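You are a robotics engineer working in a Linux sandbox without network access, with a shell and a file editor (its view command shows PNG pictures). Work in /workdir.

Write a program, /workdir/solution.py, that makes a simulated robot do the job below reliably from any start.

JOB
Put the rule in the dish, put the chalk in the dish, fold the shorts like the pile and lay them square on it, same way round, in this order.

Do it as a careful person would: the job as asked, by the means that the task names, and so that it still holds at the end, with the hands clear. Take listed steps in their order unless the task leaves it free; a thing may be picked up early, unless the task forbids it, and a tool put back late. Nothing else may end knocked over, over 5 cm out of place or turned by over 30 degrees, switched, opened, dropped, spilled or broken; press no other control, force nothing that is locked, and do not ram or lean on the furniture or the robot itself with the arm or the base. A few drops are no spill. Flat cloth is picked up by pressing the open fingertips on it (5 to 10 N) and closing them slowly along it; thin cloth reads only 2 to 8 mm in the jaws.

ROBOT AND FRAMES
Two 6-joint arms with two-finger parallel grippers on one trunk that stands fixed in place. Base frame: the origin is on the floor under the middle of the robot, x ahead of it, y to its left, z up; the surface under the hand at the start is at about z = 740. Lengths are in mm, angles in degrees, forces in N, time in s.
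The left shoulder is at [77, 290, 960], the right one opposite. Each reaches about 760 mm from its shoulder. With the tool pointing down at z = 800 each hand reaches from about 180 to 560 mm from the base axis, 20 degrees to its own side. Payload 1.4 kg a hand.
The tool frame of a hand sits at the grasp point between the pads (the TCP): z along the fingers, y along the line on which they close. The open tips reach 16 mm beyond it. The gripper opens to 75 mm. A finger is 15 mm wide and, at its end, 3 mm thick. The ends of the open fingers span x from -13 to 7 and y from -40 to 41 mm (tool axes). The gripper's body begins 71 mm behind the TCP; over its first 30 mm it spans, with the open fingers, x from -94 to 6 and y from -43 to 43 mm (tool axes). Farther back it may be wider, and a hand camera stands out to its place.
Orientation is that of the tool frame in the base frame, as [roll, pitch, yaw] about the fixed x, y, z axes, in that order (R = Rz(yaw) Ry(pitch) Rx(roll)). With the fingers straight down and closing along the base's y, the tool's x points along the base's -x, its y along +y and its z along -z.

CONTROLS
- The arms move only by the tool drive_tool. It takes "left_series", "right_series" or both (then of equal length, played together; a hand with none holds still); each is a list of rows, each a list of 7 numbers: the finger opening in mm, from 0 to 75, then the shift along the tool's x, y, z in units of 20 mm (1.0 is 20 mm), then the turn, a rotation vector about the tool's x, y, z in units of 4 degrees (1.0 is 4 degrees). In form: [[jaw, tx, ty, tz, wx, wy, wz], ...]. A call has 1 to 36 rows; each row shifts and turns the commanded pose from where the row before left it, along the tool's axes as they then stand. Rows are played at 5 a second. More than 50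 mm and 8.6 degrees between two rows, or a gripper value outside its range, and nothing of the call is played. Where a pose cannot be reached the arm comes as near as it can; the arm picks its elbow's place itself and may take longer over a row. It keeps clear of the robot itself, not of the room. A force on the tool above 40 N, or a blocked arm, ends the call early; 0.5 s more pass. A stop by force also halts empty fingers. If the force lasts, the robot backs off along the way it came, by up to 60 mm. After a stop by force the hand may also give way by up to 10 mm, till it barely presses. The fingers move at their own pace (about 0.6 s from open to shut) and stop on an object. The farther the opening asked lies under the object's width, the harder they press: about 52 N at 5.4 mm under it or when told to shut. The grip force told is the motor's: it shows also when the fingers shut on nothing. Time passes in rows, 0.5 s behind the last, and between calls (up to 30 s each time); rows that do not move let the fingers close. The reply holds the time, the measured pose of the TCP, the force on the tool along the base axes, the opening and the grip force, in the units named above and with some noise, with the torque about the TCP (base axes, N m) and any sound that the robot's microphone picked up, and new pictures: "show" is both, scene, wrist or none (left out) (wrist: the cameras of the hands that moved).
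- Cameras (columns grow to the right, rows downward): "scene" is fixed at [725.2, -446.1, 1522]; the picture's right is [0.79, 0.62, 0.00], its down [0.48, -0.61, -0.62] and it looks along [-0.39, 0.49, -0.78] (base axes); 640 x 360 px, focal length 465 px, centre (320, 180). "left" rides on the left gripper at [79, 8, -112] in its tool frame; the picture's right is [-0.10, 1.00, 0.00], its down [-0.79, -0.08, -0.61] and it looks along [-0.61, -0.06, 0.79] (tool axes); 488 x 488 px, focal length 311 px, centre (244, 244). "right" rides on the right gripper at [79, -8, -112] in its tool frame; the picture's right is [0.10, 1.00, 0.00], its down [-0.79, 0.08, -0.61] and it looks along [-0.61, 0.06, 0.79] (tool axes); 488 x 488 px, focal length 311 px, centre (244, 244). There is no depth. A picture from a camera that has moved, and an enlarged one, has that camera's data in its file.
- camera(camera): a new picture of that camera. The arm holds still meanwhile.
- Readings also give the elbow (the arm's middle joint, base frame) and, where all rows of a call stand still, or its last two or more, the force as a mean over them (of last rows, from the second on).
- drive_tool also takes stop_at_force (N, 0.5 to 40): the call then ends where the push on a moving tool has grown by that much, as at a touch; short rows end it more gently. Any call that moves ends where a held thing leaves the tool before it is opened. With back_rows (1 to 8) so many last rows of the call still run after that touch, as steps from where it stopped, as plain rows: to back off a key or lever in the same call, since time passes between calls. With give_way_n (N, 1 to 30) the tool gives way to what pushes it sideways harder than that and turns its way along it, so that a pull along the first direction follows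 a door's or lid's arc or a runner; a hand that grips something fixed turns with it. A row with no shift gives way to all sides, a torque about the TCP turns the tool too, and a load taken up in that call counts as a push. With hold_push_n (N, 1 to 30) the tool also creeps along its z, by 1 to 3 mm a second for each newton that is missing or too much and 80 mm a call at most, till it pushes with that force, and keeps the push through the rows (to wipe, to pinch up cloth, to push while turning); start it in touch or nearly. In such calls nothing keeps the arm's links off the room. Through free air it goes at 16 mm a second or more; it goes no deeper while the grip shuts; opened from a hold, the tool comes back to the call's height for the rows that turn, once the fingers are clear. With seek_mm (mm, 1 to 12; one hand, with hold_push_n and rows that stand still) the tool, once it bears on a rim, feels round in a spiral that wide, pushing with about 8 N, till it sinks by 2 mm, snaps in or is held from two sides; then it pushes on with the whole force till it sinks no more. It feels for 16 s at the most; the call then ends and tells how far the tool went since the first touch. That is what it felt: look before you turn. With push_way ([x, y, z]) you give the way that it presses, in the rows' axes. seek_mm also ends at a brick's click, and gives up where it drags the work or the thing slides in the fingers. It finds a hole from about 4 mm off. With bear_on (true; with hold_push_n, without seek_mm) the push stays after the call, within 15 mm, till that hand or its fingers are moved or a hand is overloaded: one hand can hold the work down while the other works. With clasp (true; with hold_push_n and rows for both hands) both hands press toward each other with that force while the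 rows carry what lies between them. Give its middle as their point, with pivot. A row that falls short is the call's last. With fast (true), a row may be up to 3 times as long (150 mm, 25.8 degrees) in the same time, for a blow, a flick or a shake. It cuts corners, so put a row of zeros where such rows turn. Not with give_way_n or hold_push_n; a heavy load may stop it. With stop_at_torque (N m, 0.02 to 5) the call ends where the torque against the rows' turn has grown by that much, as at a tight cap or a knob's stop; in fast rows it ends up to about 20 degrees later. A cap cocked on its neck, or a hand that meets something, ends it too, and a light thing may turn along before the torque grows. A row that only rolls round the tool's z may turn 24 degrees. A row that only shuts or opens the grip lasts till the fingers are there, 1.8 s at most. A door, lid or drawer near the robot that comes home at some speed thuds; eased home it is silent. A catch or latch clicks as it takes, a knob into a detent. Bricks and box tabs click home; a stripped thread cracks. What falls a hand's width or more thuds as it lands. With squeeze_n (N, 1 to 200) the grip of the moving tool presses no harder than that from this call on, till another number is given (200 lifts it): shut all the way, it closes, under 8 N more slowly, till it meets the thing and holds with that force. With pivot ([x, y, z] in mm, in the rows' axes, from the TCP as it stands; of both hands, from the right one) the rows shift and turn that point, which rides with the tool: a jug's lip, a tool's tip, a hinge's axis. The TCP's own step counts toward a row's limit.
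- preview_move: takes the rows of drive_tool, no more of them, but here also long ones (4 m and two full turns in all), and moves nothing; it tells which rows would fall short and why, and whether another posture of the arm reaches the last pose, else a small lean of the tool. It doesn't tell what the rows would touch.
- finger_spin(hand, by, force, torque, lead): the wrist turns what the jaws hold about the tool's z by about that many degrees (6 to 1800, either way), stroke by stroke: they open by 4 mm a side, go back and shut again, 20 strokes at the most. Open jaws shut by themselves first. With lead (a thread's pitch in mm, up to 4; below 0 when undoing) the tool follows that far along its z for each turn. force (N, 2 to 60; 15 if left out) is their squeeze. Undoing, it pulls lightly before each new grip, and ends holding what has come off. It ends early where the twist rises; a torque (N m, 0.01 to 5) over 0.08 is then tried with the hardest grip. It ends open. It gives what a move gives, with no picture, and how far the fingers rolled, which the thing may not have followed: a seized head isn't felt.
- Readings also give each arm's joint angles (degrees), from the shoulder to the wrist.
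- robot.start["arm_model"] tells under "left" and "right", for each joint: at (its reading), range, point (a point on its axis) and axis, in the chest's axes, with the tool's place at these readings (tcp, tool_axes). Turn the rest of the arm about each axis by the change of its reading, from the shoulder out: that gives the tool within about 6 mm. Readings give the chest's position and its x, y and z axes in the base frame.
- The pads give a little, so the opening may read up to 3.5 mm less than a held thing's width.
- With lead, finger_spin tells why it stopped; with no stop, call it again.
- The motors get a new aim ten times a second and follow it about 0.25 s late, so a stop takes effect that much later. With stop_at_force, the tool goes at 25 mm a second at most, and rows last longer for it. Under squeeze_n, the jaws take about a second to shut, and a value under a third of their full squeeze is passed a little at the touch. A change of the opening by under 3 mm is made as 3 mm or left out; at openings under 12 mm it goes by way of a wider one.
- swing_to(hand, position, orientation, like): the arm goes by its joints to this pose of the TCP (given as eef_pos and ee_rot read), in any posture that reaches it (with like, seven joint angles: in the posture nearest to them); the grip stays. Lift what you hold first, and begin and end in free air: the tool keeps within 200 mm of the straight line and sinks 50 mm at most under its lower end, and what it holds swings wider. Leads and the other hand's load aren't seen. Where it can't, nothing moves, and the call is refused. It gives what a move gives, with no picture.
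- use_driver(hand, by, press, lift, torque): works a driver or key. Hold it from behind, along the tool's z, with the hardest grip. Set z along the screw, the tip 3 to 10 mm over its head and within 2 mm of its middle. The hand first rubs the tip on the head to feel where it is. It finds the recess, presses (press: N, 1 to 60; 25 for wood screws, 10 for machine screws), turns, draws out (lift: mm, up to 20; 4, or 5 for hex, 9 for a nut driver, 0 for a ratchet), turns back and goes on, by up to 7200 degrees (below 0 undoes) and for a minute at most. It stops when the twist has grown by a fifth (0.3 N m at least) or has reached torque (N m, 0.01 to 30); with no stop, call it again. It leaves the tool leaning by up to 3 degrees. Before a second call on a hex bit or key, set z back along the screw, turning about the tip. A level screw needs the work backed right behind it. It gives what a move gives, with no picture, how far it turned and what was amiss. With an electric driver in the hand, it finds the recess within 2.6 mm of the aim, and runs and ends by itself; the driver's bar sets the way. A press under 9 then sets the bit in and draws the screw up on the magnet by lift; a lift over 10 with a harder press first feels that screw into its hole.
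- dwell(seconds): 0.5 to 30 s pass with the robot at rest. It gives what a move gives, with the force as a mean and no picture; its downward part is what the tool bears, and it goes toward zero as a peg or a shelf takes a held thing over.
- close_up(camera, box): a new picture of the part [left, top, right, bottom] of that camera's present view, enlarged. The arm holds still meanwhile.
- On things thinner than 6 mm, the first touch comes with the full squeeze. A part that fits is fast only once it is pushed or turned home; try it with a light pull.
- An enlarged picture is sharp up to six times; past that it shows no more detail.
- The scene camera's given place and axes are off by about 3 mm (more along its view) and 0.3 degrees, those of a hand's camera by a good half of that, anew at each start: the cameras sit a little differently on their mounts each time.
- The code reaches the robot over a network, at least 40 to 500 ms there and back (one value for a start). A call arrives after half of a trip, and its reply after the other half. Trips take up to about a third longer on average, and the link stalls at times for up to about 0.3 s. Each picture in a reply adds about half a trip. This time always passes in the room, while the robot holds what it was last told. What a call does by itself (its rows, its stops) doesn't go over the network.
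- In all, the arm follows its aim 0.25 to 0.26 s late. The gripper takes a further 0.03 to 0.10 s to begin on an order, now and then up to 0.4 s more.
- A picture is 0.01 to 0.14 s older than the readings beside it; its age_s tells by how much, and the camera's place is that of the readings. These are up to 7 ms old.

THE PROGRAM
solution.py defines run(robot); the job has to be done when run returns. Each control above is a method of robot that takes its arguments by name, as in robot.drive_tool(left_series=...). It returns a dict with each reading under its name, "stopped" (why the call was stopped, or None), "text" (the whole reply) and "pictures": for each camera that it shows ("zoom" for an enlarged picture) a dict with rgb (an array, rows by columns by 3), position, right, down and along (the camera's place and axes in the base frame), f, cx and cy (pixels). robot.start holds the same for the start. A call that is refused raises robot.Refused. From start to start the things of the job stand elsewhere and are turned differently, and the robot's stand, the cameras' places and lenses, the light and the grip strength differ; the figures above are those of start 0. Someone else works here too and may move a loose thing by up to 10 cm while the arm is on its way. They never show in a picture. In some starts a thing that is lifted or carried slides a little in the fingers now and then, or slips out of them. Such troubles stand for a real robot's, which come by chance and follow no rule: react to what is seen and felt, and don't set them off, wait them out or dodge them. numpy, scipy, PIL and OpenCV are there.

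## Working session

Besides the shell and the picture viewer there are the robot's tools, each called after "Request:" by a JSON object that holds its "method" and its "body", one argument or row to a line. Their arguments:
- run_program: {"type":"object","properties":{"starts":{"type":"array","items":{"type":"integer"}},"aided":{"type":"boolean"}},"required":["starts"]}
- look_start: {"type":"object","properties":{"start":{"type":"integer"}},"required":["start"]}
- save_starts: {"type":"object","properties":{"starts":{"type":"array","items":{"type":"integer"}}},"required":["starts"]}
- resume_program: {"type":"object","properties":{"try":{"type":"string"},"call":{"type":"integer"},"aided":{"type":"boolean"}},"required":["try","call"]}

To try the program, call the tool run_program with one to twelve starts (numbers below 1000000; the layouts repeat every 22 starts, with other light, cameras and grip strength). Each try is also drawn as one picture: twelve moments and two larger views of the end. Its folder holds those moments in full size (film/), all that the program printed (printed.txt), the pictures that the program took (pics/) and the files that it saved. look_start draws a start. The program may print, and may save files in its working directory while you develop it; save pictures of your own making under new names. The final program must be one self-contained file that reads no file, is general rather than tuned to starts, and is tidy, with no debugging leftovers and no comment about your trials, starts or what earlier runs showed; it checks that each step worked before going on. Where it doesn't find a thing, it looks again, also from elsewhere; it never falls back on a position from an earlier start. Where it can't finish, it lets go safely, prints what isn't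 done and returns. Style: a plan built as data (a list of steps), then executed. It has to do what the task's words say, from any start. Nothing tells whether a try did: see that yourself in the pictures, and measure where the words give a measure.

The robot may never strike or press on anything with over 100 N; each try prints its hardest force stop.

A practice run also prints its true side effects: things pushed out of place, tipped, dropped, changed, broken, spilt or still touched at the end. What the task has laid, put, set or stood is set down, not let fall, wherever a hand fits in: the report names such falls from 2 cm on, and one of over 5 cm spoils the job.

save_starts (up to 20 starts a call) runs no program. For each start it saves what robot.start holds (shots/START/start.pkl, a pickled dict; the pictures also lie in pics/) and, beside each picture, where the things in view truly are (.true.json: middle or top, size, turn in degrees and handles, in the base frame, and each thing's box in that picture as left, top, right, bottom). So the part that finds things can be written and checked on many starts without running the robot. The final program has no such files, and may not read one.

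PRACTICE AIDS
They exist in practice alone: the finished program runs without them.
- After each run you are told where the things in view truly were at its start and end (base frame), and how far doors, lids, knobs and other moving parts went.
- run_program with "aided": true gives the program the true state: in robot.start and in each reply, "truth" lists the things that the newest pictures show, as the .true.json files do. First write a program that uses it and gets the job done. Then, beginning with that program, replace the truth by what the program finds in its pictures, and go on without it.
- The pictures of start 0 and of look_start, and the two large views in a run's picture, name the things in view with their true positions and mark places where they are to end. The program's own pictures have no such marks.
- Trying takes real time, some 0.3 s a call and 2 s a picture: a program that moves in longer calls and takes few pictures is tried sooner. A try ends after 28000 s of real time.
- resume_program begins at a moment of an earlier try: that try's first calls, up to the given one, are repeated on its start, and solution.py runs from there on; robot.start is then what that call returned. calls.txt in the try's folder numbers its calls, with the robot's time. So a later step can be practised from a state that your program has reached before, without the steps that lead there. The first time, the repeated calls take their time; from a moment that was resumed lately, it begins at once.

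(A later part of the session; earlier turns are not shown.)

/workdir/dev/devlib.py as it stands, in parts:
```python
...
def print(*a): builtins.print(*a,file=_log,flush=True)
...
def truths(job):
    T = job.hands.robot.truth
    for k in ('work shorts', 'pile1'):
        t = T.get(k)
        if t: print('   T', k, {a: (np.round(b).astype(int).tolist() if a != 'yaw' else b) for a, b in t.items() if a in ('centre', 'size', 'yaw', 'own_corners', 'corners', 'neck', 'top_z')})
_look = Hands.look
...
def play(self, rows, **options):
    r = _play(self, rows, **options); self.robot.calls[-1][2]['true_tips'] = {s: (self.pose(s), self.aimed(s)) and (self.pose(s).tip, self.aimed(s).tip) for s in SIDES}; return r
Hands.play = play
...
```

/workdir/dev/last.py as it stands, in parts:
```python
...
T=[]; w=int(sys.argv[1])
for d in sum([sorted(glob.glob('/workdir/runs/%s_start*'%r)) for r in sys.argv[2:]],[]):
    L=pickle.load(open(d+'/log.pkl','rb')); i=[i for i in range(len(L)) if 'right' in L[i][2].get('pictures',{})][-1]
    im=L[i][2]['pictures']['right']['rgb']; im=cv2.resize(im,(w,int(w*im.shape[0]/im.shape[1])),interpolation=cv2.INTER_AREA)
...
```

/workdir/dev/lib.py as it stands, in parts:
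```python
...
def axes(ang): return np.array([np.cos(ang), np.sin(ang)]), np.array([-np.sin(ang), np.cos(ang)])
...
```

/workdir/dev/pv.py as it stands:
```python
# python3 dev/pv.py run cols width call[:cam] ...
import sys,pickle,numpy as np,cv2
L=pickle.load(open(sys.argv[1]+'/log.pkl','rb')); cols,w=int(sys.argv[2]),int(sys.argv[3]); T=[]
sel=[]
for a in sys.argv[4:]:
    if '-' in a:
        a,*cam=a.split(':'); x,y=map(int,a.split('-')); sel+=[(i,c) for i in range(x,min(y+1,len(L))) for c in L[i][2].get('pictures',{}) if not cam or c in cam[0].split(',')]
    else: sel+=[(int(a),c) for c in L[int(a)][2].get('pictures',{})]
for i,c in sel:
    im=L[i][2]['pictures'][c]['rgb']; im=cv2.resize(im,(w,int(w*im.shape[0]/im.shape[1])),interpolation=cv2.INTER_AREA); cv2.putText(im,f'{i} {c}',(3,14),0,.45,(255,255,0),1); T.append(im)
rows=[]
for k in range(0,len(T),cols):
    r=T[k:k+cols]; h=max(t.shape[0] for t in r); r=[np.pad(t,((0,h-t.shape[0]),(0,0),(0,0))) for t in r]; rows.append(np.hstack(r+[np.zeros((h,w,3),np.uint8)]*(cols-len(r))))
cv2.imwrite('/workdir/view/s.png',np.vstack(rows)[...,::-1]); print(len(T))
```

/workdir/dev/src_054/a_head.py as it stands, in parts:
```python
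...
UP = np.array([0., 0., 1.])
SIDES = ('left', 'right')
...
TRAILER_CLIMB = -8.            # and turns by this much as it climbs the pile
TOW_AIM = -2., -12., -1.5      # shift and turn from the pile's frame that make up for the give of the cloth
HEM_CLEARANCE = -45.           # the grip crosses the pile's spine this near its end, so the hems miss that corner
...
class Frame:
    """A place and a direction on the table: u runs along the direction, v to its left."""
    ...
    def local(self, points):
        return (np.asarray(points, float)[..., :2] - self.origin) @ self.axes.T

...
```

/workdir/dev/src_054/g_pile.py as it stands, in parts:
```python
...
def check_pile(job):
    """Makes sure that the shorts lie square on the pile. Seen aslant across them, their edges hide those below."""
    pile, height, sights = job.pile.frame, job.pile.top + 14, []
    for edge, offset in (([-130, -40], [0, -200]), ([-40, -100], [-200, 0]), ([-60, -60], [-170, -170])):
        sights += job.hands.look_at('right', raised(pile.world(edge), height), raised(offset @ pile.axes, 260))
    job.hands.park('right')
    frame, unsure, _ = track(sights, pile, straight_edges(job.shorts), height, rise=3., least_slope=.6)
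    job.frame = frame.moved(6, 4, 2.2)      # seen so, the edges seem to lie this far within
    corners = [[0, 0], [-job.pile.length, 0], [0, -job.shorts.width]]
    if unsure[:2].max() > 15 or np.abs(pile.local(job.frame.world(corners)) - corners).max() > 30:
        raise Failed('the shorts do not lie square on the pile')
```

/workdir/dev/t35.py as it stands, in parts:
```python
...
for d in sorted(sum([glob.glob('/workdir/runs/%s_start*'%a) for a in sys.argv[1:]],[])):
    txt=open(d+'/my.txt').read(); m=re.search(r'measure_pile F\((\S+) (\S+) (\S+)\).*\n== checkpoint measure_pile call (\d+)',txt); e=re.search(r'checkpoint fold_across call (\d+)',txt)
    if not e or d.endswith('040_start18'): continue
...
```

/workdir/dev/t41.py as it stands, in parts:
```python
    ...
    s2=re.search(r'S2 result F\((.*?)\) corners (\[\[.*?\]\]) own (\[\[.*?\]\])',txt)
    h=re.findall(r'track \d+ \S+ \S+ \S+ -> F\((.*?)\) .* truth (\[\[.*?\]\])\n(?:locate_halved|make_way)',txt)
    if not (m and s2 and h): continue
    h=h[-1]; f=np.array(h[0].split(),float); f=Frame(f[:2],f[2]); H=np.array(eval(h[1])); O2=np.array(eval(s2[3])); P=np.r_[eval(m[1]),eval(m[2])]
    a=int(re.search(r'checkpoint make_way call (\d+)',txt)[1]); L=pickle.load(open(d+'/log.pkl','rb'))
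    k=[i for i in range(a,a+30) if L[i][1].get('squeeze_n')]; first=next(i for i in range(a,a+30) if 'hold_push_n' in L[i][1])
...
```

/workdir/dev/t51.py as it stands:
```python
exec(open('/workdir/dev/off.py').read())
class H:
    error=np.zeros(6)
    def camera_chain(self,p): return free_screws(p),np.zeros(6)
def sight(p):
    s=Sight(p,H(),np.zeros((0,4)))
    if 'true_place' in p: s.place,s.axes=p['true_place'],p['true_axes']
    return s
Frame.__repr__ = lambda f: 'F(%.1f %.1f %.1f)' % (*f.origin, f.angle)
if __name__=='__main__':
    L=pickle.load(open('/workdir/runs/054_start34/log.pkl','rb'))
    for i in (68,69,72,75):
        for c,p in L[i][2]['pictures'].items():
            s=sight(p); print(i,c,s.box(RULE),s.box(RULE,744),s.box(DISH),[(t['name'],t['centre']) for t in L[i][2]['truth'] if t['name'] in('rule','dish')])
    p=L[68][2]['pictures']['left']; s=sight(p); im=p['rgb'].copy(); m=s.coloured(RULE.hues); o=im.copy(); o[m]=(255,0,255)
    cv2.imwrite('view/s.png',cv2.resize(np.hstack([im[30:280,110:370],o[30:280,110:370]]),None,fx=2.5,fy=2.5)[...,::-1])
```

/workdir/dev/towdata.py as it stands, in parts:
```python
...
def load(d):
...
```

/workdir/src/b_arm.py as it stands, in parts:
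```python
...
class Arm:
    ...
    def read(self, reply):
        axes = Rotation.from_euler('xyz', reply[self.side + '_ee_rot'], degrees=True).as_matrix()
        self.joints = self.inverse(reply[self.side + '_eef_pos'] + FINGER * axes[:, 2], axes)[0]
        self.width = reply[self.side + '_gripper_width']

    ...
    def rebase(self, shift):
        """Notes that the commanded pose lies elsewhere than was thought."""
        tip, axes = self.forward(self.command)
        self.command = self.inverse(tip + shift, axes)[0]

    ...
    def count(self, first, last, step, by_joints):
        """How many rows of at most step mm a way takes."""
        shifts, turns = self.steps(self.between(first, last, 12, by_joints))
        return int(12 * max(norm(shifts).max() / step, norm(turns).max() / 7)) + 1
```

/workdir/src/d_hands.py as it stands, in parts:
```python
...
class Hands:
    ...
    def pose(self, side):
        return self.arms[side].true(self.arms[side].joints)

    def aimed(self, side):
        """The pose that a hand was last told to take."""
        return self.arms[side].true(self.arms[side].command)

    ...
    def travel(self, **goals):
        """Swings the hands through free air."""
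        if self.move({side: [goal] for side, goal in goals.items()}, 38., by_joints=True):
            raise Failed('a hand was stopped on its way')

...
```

```bash
cd /workdir && cat > dev/t53.py <<'EOF'
exec(open('/workdir/dev/off.py').read())
import glob,re
for d in sys.argv[1:]:
    d='/workdir/runs/'+d.replace(':','_start')
    txt=open(d+'/my.txt').read()
    h=re.findall(r'track \d+ \S+ \S+ \S+ -> F\((.*?)\) .* truth (\[\[.*?\]\])\n(?:locate_halved|make_way)',txt)[-1]
    f=np.array(h[0].split(),float); f=Frame(f[:2],f[2])
    a=int(re.search(r'checkpoint make_way call (\d+)',txt)[1]); b=int(re.search(r'checkpoint fold_across call (\d+)',txt)[1]); L=pickle.load(open(d+'/log.pkl','rb'))
    print(d,h)
    for i in range(a+1,b):
        n,kw,r=L[i]
        if 'true_tips' not in r: continue
        t=[x for x in r.get('truth',[]) if x['name']=='work shorts']
        s=f"{i} {''.join(k[0] for k in kw if 'series' in k)} {'push' if 'hold_push_n' in kw else '    '} "
        for side in SIDES:
            p,q=r['true_tips'][side]; s+=f"{np.r_[f.local(p),p[2]-740].round().astype(int)} aim{np.r_[f.local(q),q[2]-740].round().astype(int)} w{r[side+'_gripper_width']:.0f} F{np.round(f.axes@r[side+'_ft_force'][:2]).astype(int)} | "
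        if t: s+=str(f.local(np.array(t[0]['own_corners']+[t[0]['neck']])).round().astype(int).tolist())
        print(s)
EOF
python3 dev/t53.py 054:40 054:9
```

```text
/workdir/runs/054_start40 ('470.0 89.1 5.9', '[[-174, -293], [-186, -312], [293, -197], [281, -183], [289, -1]]')
212 lr      [ 23 -38  54] aim[ 26 -40  90] w75 F[-6  2] | [  19 -253   94] aim[  20 -256   90] w75 F[-7 -1] | [[-174, -293], [-186, -312], [293, -197], [281, -183], [289, -1]]
213 lr      [ 26 -47   6] aim[ 26 -40  28] w75 F[-3  4] | [  20 -253   32] aim[  20 -256   28] w75 F[0 0] | [[-173, -290], [-186, -310], [297, -200], [283, -185], [288, -3]]
214 lr      [ 27 -45  10] aim[ 26 -40  28] w75 F[ 4 -4] | [  21 -255   30] aim[  20 -256   28] w75 F[0 0] | [[-173, -290], [-186, -310], [297, -200], [283, -185], [289, -3]]
215 lr      [ 23 -37  15] aim[ 26 -40  28] w75 F[ 6 -3] | [  20 -256   28] aim[  20 -256   28] w75 F[-5 -1] | [[-173, -291], [-186, -310], [297, -200], [283, -185], [289, -3]]
216 l push [ 22 -36   8] aim[ 24 -38   8] w75 F[-2  3] | [  20 -256   28] aim[  20 -256   28] w75 F[-5 -1] | [[-173, -291], [-186, -310], [297, -200], [283, -185], [290, -3]]
217 l push [ 23 -38   7] aim[ 24 -38   7] w75 F[-3  2] | [  20 -256   28] aim[  20 -256   28] w75 F[-5  0] | [[-173, -291], [-185, -310], [297, -200], [283, -185], [290, -3]]
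218 l push [ 32 -49   7] aim[ 24 -38   6] w8 F[0 1] | [  20 -256   28] aim[  20 -256   28] w75 F[-2 -1] | [[-173, -270], [-187, -286], [294, -195], [280, -179], [279, -3]]
219 r push [ 32 -49   6] aim[ 24 -38   6] w8 F[0 1] | [  21 -256   13] aim[  20 -256   13] w75 F[-1  0] | [[-173, -270], [-187, -286], [294, -195], [280, -179], [279, -3]]
220 r push [ 32 -49   6] aim[ 24 -38   6] w8 F[-1  1] | [  21 -256    2] aim[  20 -256    2] w75 F[0 0] | [[-173, -270], [-187, -286], [294, -195], [280, -179], [279, -3]]
221 r push [ 32 -49   6] aim[ 24 -38   6] w8 F[0 1] | [  21 -256    0] aim[  20 -256    0] w75 F[-6 -1] | [[-173, -270], [-187, -286], [294, -195], [280, -179], [279, -3]]
222 r push [ 32 -49   6] aim[ 24 -38   6] w8 F[-1  1] | [  26 -253    1] aim[  20 -256    1] w12 F[2 1] | [[-142, -279], [-156, -301], [283, -208], [270, -194], [279, -15]]
223 lr      [209 -37 197] aim[219 -40 222] w6 F[-7  2] | [ 207 -255  201] aim[ 213 -256  222] w10 F[-7 -2] | [[160, -277], [251, -296], [284, -208], [283, -199], [284, -11]]
224 lr      [ 45 -39  20] aim[ 45 -40  29] w6 F[-1  0] | [  43 -255   20] aim[  39 -256   29] w10 F[-1  1] | [[161, -281], [203, -305], [283, -209], [278, -197], [284, -12]]
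225 l      [ 44 -37  21] aim[ 45 -40  34] w40 F[ 1 -2] | [  43 -255   21] aim[  39 -256   29] w10 F[ 1 -1] | [[161, -281], [203, -305], [284, -209], [278, -197], [284, -12]]
226 l      [  3  -8 123] aim[  2 -10 134] w40 F[ 3 -1] | [  43 -255   21] aim[  39 -256   29] w10 F[0 0] | [[161, -281], [203, -305], [284, -209], [278, -197], [284, -12]]
227 r      [  0  -5 119] aim[  2 -10 134] w40 F[ 1 -1] | [  22 -277   18] aim[  19 -276   29] w10 F[3 1] | [[152, -296], [193, -320], [274, -222], [264, -213], [273, -26]]
/workdir/runs/054_start9 ('456.4 -13.2 -2.3', '[[-159, -310], [-182, -319], [296, -196], [292, -184], [294, 0]]')
167 lr      [ 18 -38  92] aim[ 23 -40  90] w75 F[-8  4] | [  16 -253   91] aim[  17 -255   90] w75 F[5 1] | [[-159, -309], [-183, -318], [296, -196], [292, -184], [294, 0]]
168 lr      [ 20 -39  31] aim[ 23 -40  28] w75 F[0 0] | [  20 -252   32] aim[  17 -255   28] w75 F[0 0] | [[-159, -309], [-183, -318], [296, -196], [292, -184], [294, 0]]
169 lr      [ 22 -39  29] aim[ 23 -40  28] w75 F[-7  4] | [  17 -253   29] aim[  17 -255   28] w75 F[1 1] | [[-159, -309], [-183, -318], [296, -196], [292, -184], [294, 0]]
170 l push [ 21 -39  14] aim[ 23 -40  14] w75 F[0 0] | [  17 -253   29] aim[  17 -255   28] w75 F[0 0] | [[-159, -309], [-183, -318], [296, -196], [292, -184], [294, 0]]
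171 l push [ 21 -42   5] aim[ 23 -40   5] w75 F[-2  3] | [  17 -253   29] aim[  17 -255   28] w75 F[1 0] | [[-159, -309], [-183, -318], [296, -196], [293, -184], [293, 0]]
172 l push [ 22 -44   5] aim[ 23 -40   4] w75 F[-2  2] | [  17 -253   29] aim[  17 -255   28] w75 F[1 0] | [[-159, -308], [-183, -317], [296, -196], [293, -184], [293, 0]]
173 l push [ 28 -55   4] aim[ 23 -40   4] w10 F[-2  1] | [  17 -253   29] aim[  17 -255   28] w75 F[0 0] | [[-161, -294], [-185, -299], [293, -189], [290, -177], [276, 5]]
174 r push [ 28 -55   4] aim[ 23 -40   4] w10 F[-3  2] | [  19 -254   17] aim[  17 -255   17] w75 F[0 0] | [[-161, -294], [-185, -299], [293, -189], [290, -177], [276, 5]]
175 r push [ 28 -55   4] aim[ 23 -40   4] w10 F[-3  1] | [  19 -254    3] aim[  16 -255    3] w75 F[-2 -1] | [[-161, -294], [-185, -299], [293, -189], [290, -177], [276, 5]]
176 r push [ 28 -55   4] aim[ 23 -40   4] w10 F[-2  2] | [  19 -254   -4] aim[  16 -255   -4] w75 F[-4 -1] | [[-161, -294], [-185, -299], [293, -189], [290, -177], [276, 5]]
177 r push [ 28 -55   4] aim[ 23 -40   4] w10 F[-2  1] | [  19 -254   -3] aim[  16 -255   -3] w75 F[-1 -1] | [[-161, -294], [-185, -299], [293, -189], [290, -177], [276, 5]]
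178 r push [ 28 -54   4] aim[ 23 -40   4] w10 F[-3  1] | [  26 -253   -3] aim[  16 -255   -3] w11 F[1 0] | [[-119, -311], [-144, -321], [276, -210], [274, -198], [277, -14]]
179 lr      [207 -44 196] aim[215 -40 221] w8 F[-8  3] | [ 209 -252  204] aim[ 209 -255  221] w9 F[-3  0] | [[194, -307], [236, -313], [277, -211], [287, -204], [281, -15]]
180 lr      [ 41 -46  18] aim[ 42 -40  29] w8 F[0 0] | [  41 -252   20] aim[  36 -255   29] w9 F[1 0] | [[167, -320], [203, -317], [276, -211], [281, -202], [284, -15]]
181 l      [ 40 -44  19] aim[ 42 -40  34] w40 F[ 2 -2] | [  41 -253   20] aim[  36 -255   29] w9 F[0 1] | [[167, -321], [203, -317], [276, -211], [282, -202], [284, -15]]
182 l      [  1 -13 121] aim[ -1 -10 133] w40 F[ 3 -1] | [  41 -253   20] aim[  36 -255   29] w9 F[0 0] | [[167, -321], [204, -317], [276, -211], [282, -202], [284, -15]]
183 r      [ -2 -11 118] aim[ -1 -10 133] w40 F[ 4 -2] | [  19 -276   17] aim[  16 -275   29] w9 F[0 1] | [[167, -334], [203, -331], [275, -219], [275, -211], [270, -23]]
```

```bash
cd /workdir && cat > dev/t54.py <<'EOF'
exec(open('/workdir/dev/off.py').read())
d='/workdir/runs/'+sys.argv[1].replace(':','_start'); side=sys.argv[2]; a,b=int(sys.argv[3]),int(sys.argv[4])
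L=pickle.load(open(d+'/log.pkl','rb'))
R=Rotation.from_euler('xyz',L[0][2][side+'_ee_rot'],degrees=True); P=np.array(L[0][2][side+'_eef_pos'])
for i,(n,kw,r) in enumerate(L[:b+1]):
    if side+'_series' in kw:
        for row in kw[side+'_series']:
            P=P+R.apply(np.array(row[1:4])*20); R=R*Rotation.from_rotvec(np.array(row[4:])*4,degrees=True)
        A=Rotation.from_euler('xyz',r[side+'_ee_rot'],degrees=True)
        if r['stopped']: R=A; P=np.array(r[side+'_eef_pos'])
        p,q=r['true_tips'][side]
        if i>=a: print(i,len(kw[side+'_series']),'push' if 'hold_push_n' in kw else '    ','STOP' if r['stopped'] else '', 'reach' if 'reach' in r['text'] else '','tip',p.round(),'miss',(p-q).round(),'rot',(A*R.inv()).as_rotvec(degrees=True).round(1),'rawpos',(r[side+'_eef_pos']-P).round())
EOF
python3 dev/t54.py 054:40 left 85 230
```

```text
85 3 push   tip [338. 360. 754.] miss [-3.  1. -0.] rot [-0.   0.5  0.5] rawpos [ -4.  -0. -15.]
86 3 push   tip [341. 361. 751.] miss [-1.  1. -0.] rot [-0.1 -0.   0.5] rawpos [ -2.   0. -18.]
87 4        tip [340. 360. 750.] miss [-1.  1. -1.] rot [-0.2  0.2  0.4] rawpos [ -2.  -0. -19.]
88 5        tip [319. 365. 874.] miss [5. 5. 0.] rot [ 0.5 -1.7  0.7] rawpos [  4.   4. -18.]
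89 15        tip [291. 313. 920.] miss [-0. -2. -4.] rot [-1.  -0.4  0.4] rawpos [ -1.  -3. -22.]
92 1        tip [291. 314. 921.] miss [-0. -2. -4.] rot [-0.8 -0.2  0.5] rawpos [ -1.  -3. -22.]
93 14        tip [292. 303. 998.] miss [ 2.  3. -2.] rot [ 1.1 -0.6 -1.2] rawpos [  1.   2. -20.]
94 23        tip [315. 161. 946.] miss [-2. -1. -3.] rot [-1.3 -0.3  1.3] rawpos [ -3.  -2. -21.]
96 36        tip [636.  22. 903.] miss [-2.  5. -2.] rot [ 1.6  0.2 -0.9] rawpos [ -3.   4. -21.]
98 14        tip [292. 302. 999.] miss [ 2.  2. -1.] rot [ 0.1 -0.6  1.9] rawpos [  1.   1. -20.]
104 13        tip [437. -28. 850.] miss [1. 2. 2.] rot [-0.6 -0.  -0.9] rawpos [ -0.   1. -16.]
105 6        tip [442. -28. 761.] miss [1. 2. 3.] rot [-0.2  0.3 -0.1] rawpos [  1.   1. -16.]
106 3 push   tip [442. -27. 751.] miss [2. 2. 0.] rot [-0.1  0.4 -0.1] rawpos [  1.   2. -25.]
107 3 push   tip [442. -27. 744.] miss [1. 3. 0.] rot [ 0.1  0.4 -0.1] rawpos [  0.   2. -32.]
108 3 push   tip [441. -27. 744.] miss [1. 3. 0.] rot [ 0.1  0.5 -0.1] rawpos [  0.   2. -32.]
109 13 push   tip [387. -26. 744.] miss [20. -2. -0.] rot [-0.7 -3.9 -0.4] rawpos [ 19.  -3. -32.]
110 4 push   tip [367. -21. 744.] miss [20. -3. -0.] rot [-0.8 -3.9 -0.4] rawpos [ 19.  -3. -32.]
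111 2        tip [373. -20. 751.] miss [ 6.  1. -3.] rot [-0.3 -1.2  0.5] rawpos [  5.   0. -36.]
112 5        tip [366. -19. 875.] miss [ 6.  1. -9.] rot [-0.2 -1.  -0.2] rawpos [  5.   0. -41.]
113 12        tip [294. 304. 993.] miss [ 4.  4. -7.] rot [ 0.2 -0.5  1.1] rawpos [  3.   3. -39.]
114 23        tip [319. 167. 943.] miss [ 1.  2. -6.] rot [-1.2 -0.5  1.3] rawpos [  0.   2. -38.]
116 36        tip [636.  23. 898.] miss [-2.  6. -7.] rot [ 1.7  0.1 -0.8] rawpos [ -2.   4. -39.]
118 14        tip [296. 306. 993.] miss [ 6.  6. -7.] rot [ 0.3 -0.7  1.1] rawpos [  5.   5. -39.]
126 1        tip [295. 305. 993.] miss [ 5.  5. -7.] rot [ 0.3 -0.3  0.7] rawpos [  4.   4. -39.]
127 5        tip [300. 216. 853.] miss [ 1.  7. -5.] rot [ 0.5  0.4 -0.6] rawpos [  0.   6. -37.]
129 7        tip [299. 213. 752.] miss [ 3.  6. -6.] rot [ 0.2 -0.3 -0.2] rawpos [  2.   5. -38.]
130 4        tip [298. 209. 753.] miss [ 2.  2. -5.] rot [ 0.2 -0.4 -0.3] rawpos [  3.   4. -40.]
131 4        tip [295. 208. 757.] miss [-0.  1. -1.] rot [ 0.3 -0.2 -0.3] rawpos [  2.   4. -40.]
132 3 push   tip [296. 208. 751.] miss [ 0.  1. -0.] rot [ 0.3 -0.2 -0.2] rawpos [  3.   4. -45.]
133 3 push   tip [295. 208. 743.] miss [-1.  1. -0.] rot [ 0.3 -0.1 -0.1] rawpos [  2.   5. -53.]
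134 3 push   tip [294. 207. 741.] miss [-1.  0. -0.] rot [ 0.   0.2 -0.1] rawpos [  1.   4. -55.]
135 5 push   tip [293. 200. 742.] miss [-3. -7.  0.] rot [-2.   0.9  0.6] rawpos [ -0.  -3. -54.]
136 3        tip [296. 203. 762.] miss [ 0. -5. -5.] rot [-1.1 -0.2  0.4] rawpos [  3.  -1. -59.]
146 10        tip [336. 156. 986.] miss [  7.   4. -10.] rot [ 2.  -2.5  0.4] rawpos [  9.   7. -63.]
147 15        tip [ 300. -150.  896.] miss [ 2.  4. -8.] rot [ 1.2 -0.9  0.7] rawpos [  4.   8. -61.]
151 13        tip [ 285. -274.  760.] miss [17. -2.  0.] rot [-0.8 -3.4  2.9] rawpos [ 19.   2. -54.]
152 4        tip [ 287. -274.  760.] miss [19. -3.  0.] rot [-0.6 -3.7  3.5] rawpos [ 20.   1. -54.]
153 4        tip [ 278. -273.  755.] miss [10. -1. -5.] rot [-0.5 -3.7  4.4] rawpos [ 23.   1. -58.]
154 4        tip [ 270. -271.  757.] miss [ 2.  0. -3.] rot [-0.2 -3.4  4.1] rawpos [ 22.   2. -59.]
155 4        tip [ 249. -269.  768.] miss [-19.   3.  -3.] rot [ 0.  -0.7  0.5] rawpos [  3.   4. -61.]
156 4        tip [ 260. -272.  775.] miss [-7. -0.  5.] rot [-0.4 -0.5  0.7] rawpos [  3.   3. -55.]
157 4        tip [ 265. -273.  772.] miss [-2. -1.  2.] rot [-0.3 -0.3  0.7] rawpos [  4.   2. -55.]
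158 10        tip [ 256. -351.  798.] miss [-5.  1. -3.] rot [-0.4 -0.5 -0.5] rawpos [  1.   4. -60.]
159 5        tip [ 268. -302.  897.] miss [-2. -3. -2.] rot [-0.6 -0.4  0.7] rawpos [  5.  -0. -59.]
160 19        tip [287. 298. 999.] miss [-3. -2. -1.] rot [-0.8 -0.8  0.6] rawpos [  3.   1. -58.]
162 1        tip [286. 299. 999.] miss [-4. -1. -1.] rot [-0.4 -0.4  0.3] rawpos [  2.   2. -58.]
168 22        tip [507. -59. 927.] miss [-8. -1. -0.] rot [-0.8  0.6  0.4] rawpos [ -1.   2. -57.]
170 6        tip [326. -62. 934.] miss [-1.  1. -1.] rot [-0.4 -1.3  0.7] rawpos [  5.   4. -58.]
172 25        tip [ 286.  302. 1000.] miss [-4.  2. -0.] rot [ 0.7 -0.2 -1.1] rawpos [  2.   5. -57.]
173 1        tip [ 285.  301. 1000.] miss [-5.  1. -0.] rot [ 0.4 -0.3 -0.3] rawpos [  1.   3. -57.]
190 1        tip [284. 301. 999.] miss [-6.  1. -1.] rot [ 0.3 -0.3 -0.3] rawpos [  0.   3. -58.]
191 16        tip [ 522. -109.  840.] miss [-9.  2. -0.] rot [ 0.7  0.9 -1.1] rawpos [ -2.   5. -57.]
192 6        tip [ 543. -113.  758.] miss [-8.  1.  0.] rot [0.3 0.3 0.4] rawpos [ -1.   4. -57.]
193 4        tip [ 551. -117.  761.] miss [ 0. -2.  3.] rot [-0.5 -0.6  0.5] rawpos [  2.   1. -54.]
194 3 push   tip [ 551. -117.  752.] miss [-0. -2. -0.] rot [-0.1 -0.4  0.4] rawpos [  2.   2. -63.]
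195 3 push   tip [ 555. -117.  751.] miss [ 4. -3. -0.] rot [-0.1 -1.7  0.4] rawpos [  6.   1. -64.]
196 27 push   tip [594.  20. 749.] miss [ 27. -24.  -1.] rot [-5.2 -8.4 -0.6] rawpos [ 28. -20. -67.]
197 6 push   tip [576.  43. 748.] miss [ 32. -23.  -1.] rot [-4.7 -9.6 -0.6] rawpos [ 32. -19. -68.]
198 3        tip [596.  36. 748.] miss [ 20.  -8. -10.] rot [-1.5 -6.3  0.3] rawpos [ 21.  -4. -77.]
199 5        tip [537.  47. 839.] miss [  1.  -3. -34.] rot [-0.4 -1.2 -0.4] rawpos [   2.    1. -100.]
200 11        tip [292. 298. 965.] miss [  2.  -2. -35.] rot [ 0.6 -1.6  0.8] rawpos [   3.    2. -101.]
206 14        tip [575. 110. 905.] miss [ -6.   2. -35.] rot [ 1.3 -0.5 -1.2] rawpos [  -5.    5. -100.]
208 6        tip [393.  67. 890.] miss [ -1.   2. -38.] rot [ 1.  -0.4  0.5] rawpos [   0.    5. -104.]
210 14        tip [288. 295. 962.] miss [ -2.  -5. -38.] rot [-0.7 -0.5  0.7] rawpos [  -1.   -1. -104.]
211 1        tip [288. 296. 962.] miss [ -2.  -4. -38.] rot [-0.6 -0.5  0.2] rawpos [  -1.   -1. -104.]
212 16        tip [497.  54. 794.] miss [ -3.   2. -36.] rot [0.6 0.3 0.6] rawpos [  -2.    5. -101.]
213 6        tip [501.  45. 746.] miss [  0.  -7. -22.] rot [-2.  -0.2 -0.3] rawpos [  2.  -3. -88.]
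214 4        tip [502.  48. 750.] miss [  2.  -4. -18.] rot [-2.1 -0.6 -0.2] rawpos [  3.  -4. -98.]
215 4        tip [496.  55. 755.] miss [ -4.   3. -13.] rot [-0.6  0.   0.1] rawpos [  -1.    0. -103.]
216 3 push   tip [496.  55. 748.] miss [-3.  1.  0.] rot [-0.7  0.1  0.1] rawpos [  -2.    0. -110.]
217 3 push   tip [497.  54. 747.] miss [-2. -0.  0.] rot [-1.6 -0.  -0. ] rawpos [  -1.   -1. -112.]
218 5 push   tip [507.  44. 747.] miss [  9. -10.   0.] rot [-4.  -2.4 -0.4] rawpos [   9.  -10. -113.]
223 16        tip [681.  74. 937.] miss [-10.   2. -25.] rot [-0.5  2.8 -0.3] rawpos [ -10.    1. -136.]
224 18        tip [519.  55. 760.] miss [-0.  1. -9.] rot [-0.2 -1.2 -1.3] rawpos [   1.   -0. -121.]
225 4        tip [518.  57. 761.] miss [ -1.   3. -14.] rot [-0.5 -1.1 -0.8] rawpos [  -1.    2. -126.]
226 5        tip [474.  81. 863.] miss [  1.   2. -10.] rot [-0.9 -1.9 -0.5] rawpos [   1.    1. -122.]
229 1        tip [471.  84. 860.] miss [ -2.   5. -14.] rot [-0.  -0.7 -0.4] rawpos [  -1.    4. -126.]
230 9        tip [604.  62. 923.] miss [  1.  -0. -11.] rot [-2.7 -1.8  0.5] rawpos [   1.   -1. -123.]
```

```bash
cd /workdir && cat > dev/t55.py <<'EOF'
import sys,glob,re,numpy as np,itertools
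S=[]
for d in sorted(sum([glob.glob('/workdir/runs/%s_start*'%a) for a in sys.argv[1:]],[])):
    txt=open(d+'/my.txt').read(); m=re.search(r'LAID corners (\[\[.*?\]\]) own (\[\[.*?\]\])',txt)
    if m: S.append(np.r_[eval(m[1]),eval(m[2])].astype(float))
S=np.array(S); out=[]
for du,dv,a in itertools.product(range(-10,11),range(-14,11),np.arange(-5,3.1,.5)):
    c,s=np.cos(np.radians(a)),np.sin(np.radians(a)); P=S@np.array([[c,s],[-s,c]])+[du,dv]
    lo,hi=P.min(1),P.max(1); e=np.c_[hi[:,0],-278-lo[:,0],hi[:,1],-317-lo[:,1]]
    ang=(np.degrees(np.arctan2(*(P[:,8]-P[:,6]).T[::-1]))-90)
    # corner misses: neck, spine/crease corner
    k=(P[:,:4]@[-1,1]).argmax(1); sp=P[np.arange(len(P)),k]
    ce=np.c_[np.abs(P[:,8]),np.abs(sp-[-278,0])]
    cost=np.exp((e-15)/5).mean(0).sum()*.5+np.exp((np.abs(e)-25)/5).mean(0).sum()+np.exp((ce-25)/5).mean(0).sum()*.5
    out.append((cost,du,dv,a,e.mean(0).round(1).tolist(),e.max(0).round().tolist(),e.min(0).round().tolist(),ce.max(0).round().tolist()))
out.sort()
for o in out[:4]: print(o)
print([o for o in out if o[1:4]==(0,0,0)])
EOF
python3 dev/t55.py 054; python3 dev/t55.py 050; cat dev/t43.py | head -30; python3 dev/t43.py 054
```

```text
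(np.float64(0.9760148328536187), 9, -5, np.float64(-1.5), [1.0, 1.1, 2.4, -9.5], [9.0, 10.0, 19.0, 2.0], [-4.0, -7.0, -10.0, -25.0], [23.0, 34.0, 24.0, 22.0])
(np.float64(0.9776208334703711), 10, -5, np.float64(-1.5), [2.0, 0.1, 2.4, -9.5], [10.0, 9.0, 19.0, 2.0], [-3.0, -8.0, -10.0, -25.0], [22.0, 34.0, 25.0, 22.0])
(np.float64(0.9785515479560409), 9, -6, np.float64(-1.5), [1.0, 1.1, 1.4, -8.5], [9.0, 10.0, 18.0, 3.0], [-4.0, -7.0, -11.0, -24.0], [23.0, 35.0, 24.0, 23.0])
(np.float64(0.9801155958275903), 9, -5, np.float64(-1.0), [2.3, -0.9, 1.5, -8.8], [9.0, 8.0, 19.0, 3.0], [-3.0, -9.0, -12.0, -24.0], [24.0, 34.0, 24.0, 24.0])
[(np.float64(1.673276504107992), 0, 0, np.float64(0.0), [-4.0, 4.3, 5.2, -12.5], [3.0, 17.0, 23.0, -1.0], [-9.0, -4.0, -8.0, -28.0], [33.0, 29.0, 17.0, 24.0])]
(np.float64(1.8479197034273525), -4, 2, np.float64(0.0), [1.7, 3.4, 4.2, -9.7], [9.0, 21.0, 22.0, 3.0], [-7.0, -10.0, -9.0, -24.0], [26.0, 15.0, 31.0, 36.0])
(np.float64(1.8515428430863186), -4, 1, np.float64(0.0), [1.7, 3.4, 3.2, -8.7], [9.0, 21.0, 21.0, 4.0], [-7.0, -10.0, -10.0, -23.0], [26.0, 16.0, 31.0, 37.0])
(np.float64(1.854132488443203), -3, 0, np.float64(-0.5), [1.9, 4.1, 3.4, -8.3], [8.0, 22.0, 22.0, 4.0], [-6.0, -10.0, -11.0, -23.0], [25.0, 17.0, 32.0, 36.0])
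(np.float64(1.8571955138752392), -3, 2, np.float64(0.0), [2.7, 2.4, 4.2, -9.7], [10.0, 20.0, 22.0, 3.0], [-6.0, -11.0, -9.0, -24.0], [25.0, 15.0, 32.0, 36.0])
[(np.float64(2.1147223795960075), 0, 0, np.float64(0.0), [5.7, -0.6, 2.2, -7.7], [13.0, 17.0, 20.0, 5.0], [-3.0, -14.0, -11.0, -22.0], [22.0, 17.0, 35.0, 38.0])]
import sys,glob,re,numpy as np
R=[]
for d in sorted(sum([glob.glob('/workdir/runs/%s_start*'%a) for a in sys.argv[1:]],[]),key=lambda d:(d.split('/')[-1][:3],int(d.split('start')[-1]))):
    txt=open(d+'/my.txt').read(); m=re.search(r'LAID corners (\[\[.*?\]\]) own (\[\[.*?\]\])',txt)
    if not m: continue
    C,O=(np.array(eval(m[i]),float) for i in (1,2)); P=np.r_[C,O]
    sp=C[np.argmax(C@[-1,1])]; out=C[np.argmax(C@[-1,-1])]; nk=C[np.argmax(C@[1,1])]
    h=lambda v: np.degrees(np.arctan2(v[1],v[0]))
    a_sp,a_w,a_c=h(nk-sp),h(O[4]-O[2])-90,h(sp-out)-90
    best=None
    for a in np.radians(np.arange(-15,15,.2)):
        Q=P@np.array([[np.cos(a),-np.sin(a)],[np.sin(a),np.cos(a)]]); s=np.ptp(Q,axis=0)
        if best is None or s.prod()<best[0]: best=(s.prod(),np.degrees(a),s)
    mid=(P.max(0)+P.min(0))/2-[-139,-158.5]
    print(d.split('/')[-1],'spine %.1f waist %.1f crease %.1f | rect %.1f size %d %d | mid %d %d'%(a_sp,a_w,a_c,best[1],*(best[2]-[278,317]),*mid), C.astype(int).tolist())
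    R.append([a_sp,a_w,a_c,best[1],*(best[2]-[278,317]),*mid])
print(np.mean(R,0).round(1),np.std(R,0).round(1))
054_start2 spine 0.2 waist 1.9 crease 0.2 | rect 0.2 size -4 -15 | mid 2 6 [[-273, -276], [-64, -303], [-7, -1], [-274, -2]]
054_start8 spine 6.6 waist 6.6 crease 6.3 | rect 6.4 size -6 4 | mid -10 9 [[-265, -288], [-66, -313], [-27, 15], [-295, -16]]
054_start9 spine 2.5 waist 2.4 crease -0.2 | rect -0.2 size 0 -8 | mid -1 2 [[-280, -280], [-73, -310], [-9, -2], [-279, -14]]
054_start12 spine 8.9 waist 6.6 crease -0.5 | rect -0.4 size -10 -4 | mid -4 21 [[-66, -293], [-32, 19], [-275, -19], [-277, -272]]
054_start17 spine 6.3 waist 5.1 crease 0.4 | rect 0.4 size -1 0 | mid -6 15 [[-282, -281], [-78, -301], [-21, 15], [-284, -14]]
054_start19 spine 6.7 waist 4.5 crease -1.1 | rect -1.0 size -4 -3 | mid -5 8 [[-282, -288], [-77, -307], [-22, 6], [-277, -24]]
054_start20 spine -0.9 waist 0.9 crease 0.0 | rect -0.0 size -10 -8 | mid -2 -3 [[-275, -288], [-76, -316], [-8, -11], [-275, -7]]
054_start21 spine 2.8 waist 2.2 crease -2.8 | rect -2.8 size 1 -6 | mid -5 5 [[-286, -275], [-79, -307], [-10, 0], [-273, -13]]
054_start34 spine 6.1 waist 7.9 crease 0.0 | rect -0.0 size -5 3 | mid -5 21 [[-72, -297], [-35, 23], [-280, -3], [-280, -269]]
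054_start39 spine -2.0 waist -0.3 crease -5.6 | rect -5.6 size 1 -20 | mid -6 1 [[-81, -307], [0, -17], [-263, -8], [-290, -281]]
054_start40 spine 1.0 waist 2.1 crease 1.8 | rect 1.2 size 4 -35 | mid -1 10 [[-58, -289], [-4, -7], [-283, -12], [-275, -272]]
054_start43 spine 3.6 waist 3.5 crease -1.5 | rect -1.4 size -5 3 | mid -5 8 [[-282, -277], [-77, -310], [-19, 9], [-275, -7]]
[ 3.5  3.6 -0.3 -0.3 -3.6 -7.7 -4.2  8.8] [ 3.3  2.4  2.7  2.6  4.6 11.   2.9  7.2]
```

```bash
cd /workdir && grep -h LAID runs/05[04]_start*/my.txt | sed -e 's/.*own \[.*, \(\[-\?[0-9]*, -\?[0-9]*\]\)\] z.*| seen/\1 seen/' | cut -c1-80; grep -h -B1 LAID runs/054_start*/my.txt | grep track | cut -c1-110
```

```text
[6, -11] seen [  7.  -14.1] -0.7 pile est [ 1.4 -0.2] 0.2 277 pile F(518.6 -612.
[-22, 9] seen [-21.2  17.2] 8.5 pile est [-4.1  2.6] 0.8 270 pile F(606.2 -710.2
[-3, -2] seen [-1.8 -4.1] -2.0 pile est [0.5 1.2] 0.1 276 pile F(566.2 -635.1 1.
[1, -14] seen [ 1.4 -9.1] -1.0 pile est [-3.5 -4.4] -0.7 274 pile F(500.1 -653.0
[-11, -13] seen [-5.4 -9. ] 3.8 pile est [ 7.8 -0.9] -0.6 277 pile F(525.4 -639.
[2, -9] seen [ 4.9 -6.3] 1.2 pile est [3.1 2.3] 0.1 273 pile F(592.6 -579.7 7.0)
[4, -5] seen [ 7.5 -5.1] -1.2 pile est [-5.  -4.1] -0.7 276 pile F(542.4 -633.7 
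[8, -6] seen [ 11.7 -12.6] -4.7 pile est [5.5 2.2] -0.2 277 pile F(584.7 -617.0 
[4, -8] seen [-0.1 -7.5] 1.9 pile est [-1.2 -1.6] -0.4 275 pile F(646.3 -457.6 -
[5, -17] seen [  3.8 -13.1] -2.4 pile est [ 4.2 -5.7] -0.7 273 pile F(610.6 -635
[3, -13] seen [ 4.3 -7.6] -1.6 pile est [4.3 3. ] 0.1 276 pile F(587.5 -657.4 3.
[-15, 3] seen [-16.4   3.4] 6.9 pile est [ 0.5 -5.7] -0.7 275 pile F(618.7 -567.
[-30, 17] seen [-24.4  17.5] 7.5 pile est [-5.7  2.9] 0.9 269 pile F(606.2 -710.
[-22, 9] seen [-21.8  12.2] 7.2 pile est [-4.8 -4.2] -0.7 274 pile F(501.1 -653.
[-21, -1] seen [-16.5   5.4] 5.1 pile est [ 7.5 -0.8] -0.6 277 pile F(525.4 -639
[-6, -3] seen [-5.4  2.4] 2.0 pile est [4.  3.9] 0.2 274 pile F(592.6 -579.7 7.0
[-11, -10] seen [-9.8 -3.9] 2.3 pile est [-5.  -3.7] -0.7 276 pile F(542.4 -634.
[-9, -1] seen [-8.5  0.3] 2.0 pile est [6.9 1.9] -0.3 278 pile F(584.7 -617.0 5.
[-33, 20] seen [-24.2  20.2] 5.4 pile est [-9.6 -6.3] 0.1 276 pile F(607.2 -709.
[0, -29] seen [  2.3 -15.4] -0.4 pile est [-1.2 -0.4] -0.3 274 pile F(500.1 -653
[-4, -7] seen [-6.  -6.2] 0.9 pile est [-0.7 -1.4] -0.4 275 pile F(646.3 -457.6 
[-19, 9] seen [-18.6   4.3] 5.6 pile est [8.4 2. ] -0.2 277 pile F(584.7 -617.0 
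[-26, 10] seen [-25.2  16.4] 6.8 pile est [-2.  -2.5] -0.1 276 pile F(592.2 -588
[-9, -2] seen [-10.6  -9.7] 2.8 pile est [-2.1 -4.5] -0.2 274 pile F(618.7 -567.
   track 292 F(601.7 -705.7 -17.1) -> F(576.8 -684.5 -11.8) sd [2.8 2.8 0.7] z 786.0 truth [[-82, -246], [-63,
   track 244 F(496.1 -657.0 -3.7) -> F(469.2 -647.5 1.3) sd [3.1 2.8 0.8] z 782.5 truth [[-87, -301], [-69, -3
   track 278 F(533.0 -640.3 1.4) -> F(510.6 -639.7 4.3) sd [3.2 3.2 0.9] z 783.3 truth [[-86, -286], [-75, -30
   track 237 F(596.1 -575.4 7.2) -> F(585.0 -578.3 7.0) sd [2.7 2.6 0.6] z 782.6 truth [[-68, -284], [-57, -30
   track 260 F(537.6 -638.6 1.3) -> F(522.0 -646.8 1.4) sd [2.9 2.5 0.6] z 783.6 truth [[-59, -262], [-52, -30
   track 235 F(591.3 -614.5 4.7) -> F(577.2 -619.3 4.5) sd [3.4 4.5 1.1] z 782.8 truth [[-86, -292], [-69, -30
   track 294 F(596.1 -712.2 -17.9) -> F(572.5 -687.9 -14.7) sd [2.5 2.3 0.5] z 783.6 truth [[-60, -288], [-50,
   track 252 F(498.8 -653.3 -3.3) -> F(493.8 -672.2 -5.9) sd [2.8 3.  0.7] z 783.4 truth [[-82, -288], [-61, -
   track 287 F(645.4 -459.0 -7.4) -> F(632.0 -467.3 -8.7) sd [2.4 2.3 0.5] z 786.4 truth [[-60, -250], [-36, -
   track 235 F(592.9 -614.3 4.8) -> F(568.6 -616.3 8.2) sd [ 3.6 40.   1.2] z 781.9 truth [[-95, -290], [-79, 
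   track 260 F(590.3 -590.6 0.9) -> F(559.2 -579.2 5.5) sd [2.8 2.4 0.5] z 784.5 truth [[-71, -269], [-58, -31
   track 239 F(617.1 -572.5 5.8) -> F(602.0 -587.9 6.3) sd [2.8 2.5 0.7] z 783.4 truth [[-74, -273], [-55, -29
```

```bash
cd /workdir && python3 dev/pv.py runs/054_start43 4 380 226-237; cat > dev/t56.py <<'EOF'
exec(open('/workdir/dev/t51.py').read().split("if __name__")[0])
import re
for d in sorted(glob.glob('/workdir/runs/054_start*')):
    txt=open(d+'/my.txt').read(); m=re.findall(r'track (\d+) F\((.*?)\) ->.*\nLAID',txt)[0]; n=int(m[0]); f=np.array(m[1].split(),float); f=Frame(f[:2],f[2])
    L=pickle.load(open(d+'/log.pkl','rb')); o=[]
    for i in range(n-7,n+1):
        for p in L[i][2].get('pictures',{}).values():
            if 'true_place' in p: o.append(np.r_[f.local(p['true_place']),p['true_place'][2]-785].round().astype(int).tolist())
    print(d[-8:],o)
EOF
python3 dev/t56.py
```

```text
5
_start12 [[-216, -131, 242], [-241, -105, 262], [-265, -196, 271]]
_start17 [[-218, -111, 241], [-240, -111, 262], [-245, -171, 196]]
_start19 [[-239, -126, 230], [-236, -100, 263], [-238, -139, 213]]
4_start2 [[-200, -124, 239], [-233, -111, 258], [-230, -155, 205]]
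_start20 [[-237, -132, 227], [-235, -107, 260], [-239, -145, 212]]
_start21 [[-252, -125, 217], [-234, -96, 256], [-288, -152, 258]]
_start34 [[-209, -137, 235], [-234, -107, 260], [-267, -179, 265]]
_start39 [[-222, -108, 241], [-242, -108, 263], [-247, -170, 196]]
_start40 [[-157, -170, 227], [-248, -98, 255], [-239, -225, 255]]
_start43 [[-255, -125, 220], [-236, -98, 257], [-291, -152, 263]]
4_start8 [[-220, -146, 226], [-234, -104, 261], [-282, -162, 261]]
4_start9 [[-213, -121, 240], [-238, -114, 260], [-224, -150, 219]]
```

View /workdir/view/s.png

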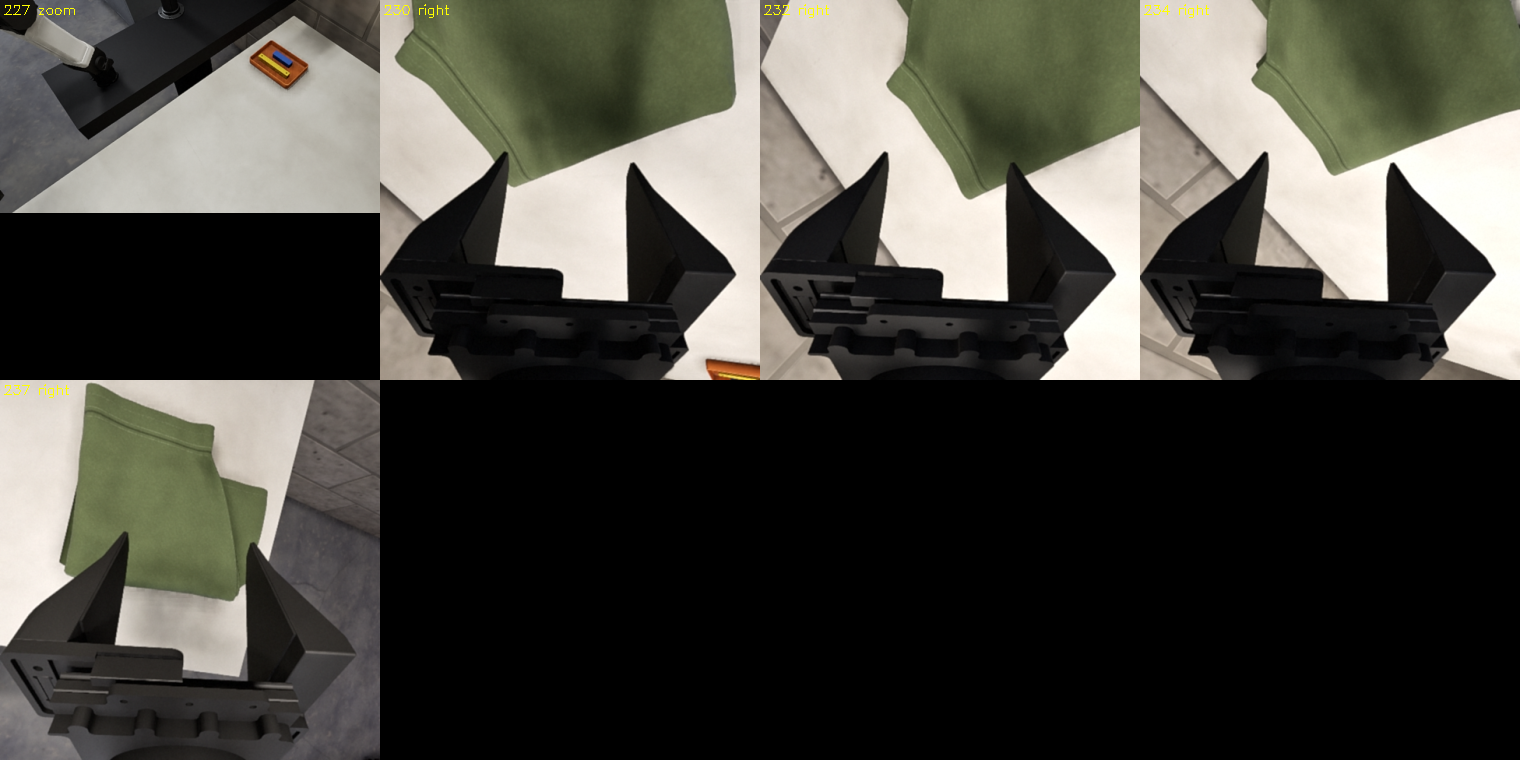

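```bash
cd /workdir && python3 - <<'EOF'
def sub(f,a,b):
    s=open(f).read(); assert s.count(a)==1,(f,a); open(f,'w').write(s.replace(a,b))
sub('src/d_hands.py','''        """Swings the hands through free air."""
''','''        """Swings the hands through free air. Pressing may have left their commands lower than was thought."""
        for side in goals:
            sunk = self.aimed(side).tip[2] - self.pose(side).tip[2]
            if sunk > 9:
                self.arms[side].rebase(-sunk * UP)
''')
sub('src/a_head.py','TOW_AIM = -2., -12., -1.5 ','TOW_AIM = 5., -17., -3.   ')
sub('src/g_pile.py','least_slope=.6','least_slope=.4')
sub('src/g_pile.py','corners).max() > 30','corners).max() > 33')
EOF
dev/mk.sh dev/e27.py
```

```text
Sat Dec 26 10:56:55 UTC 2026
```

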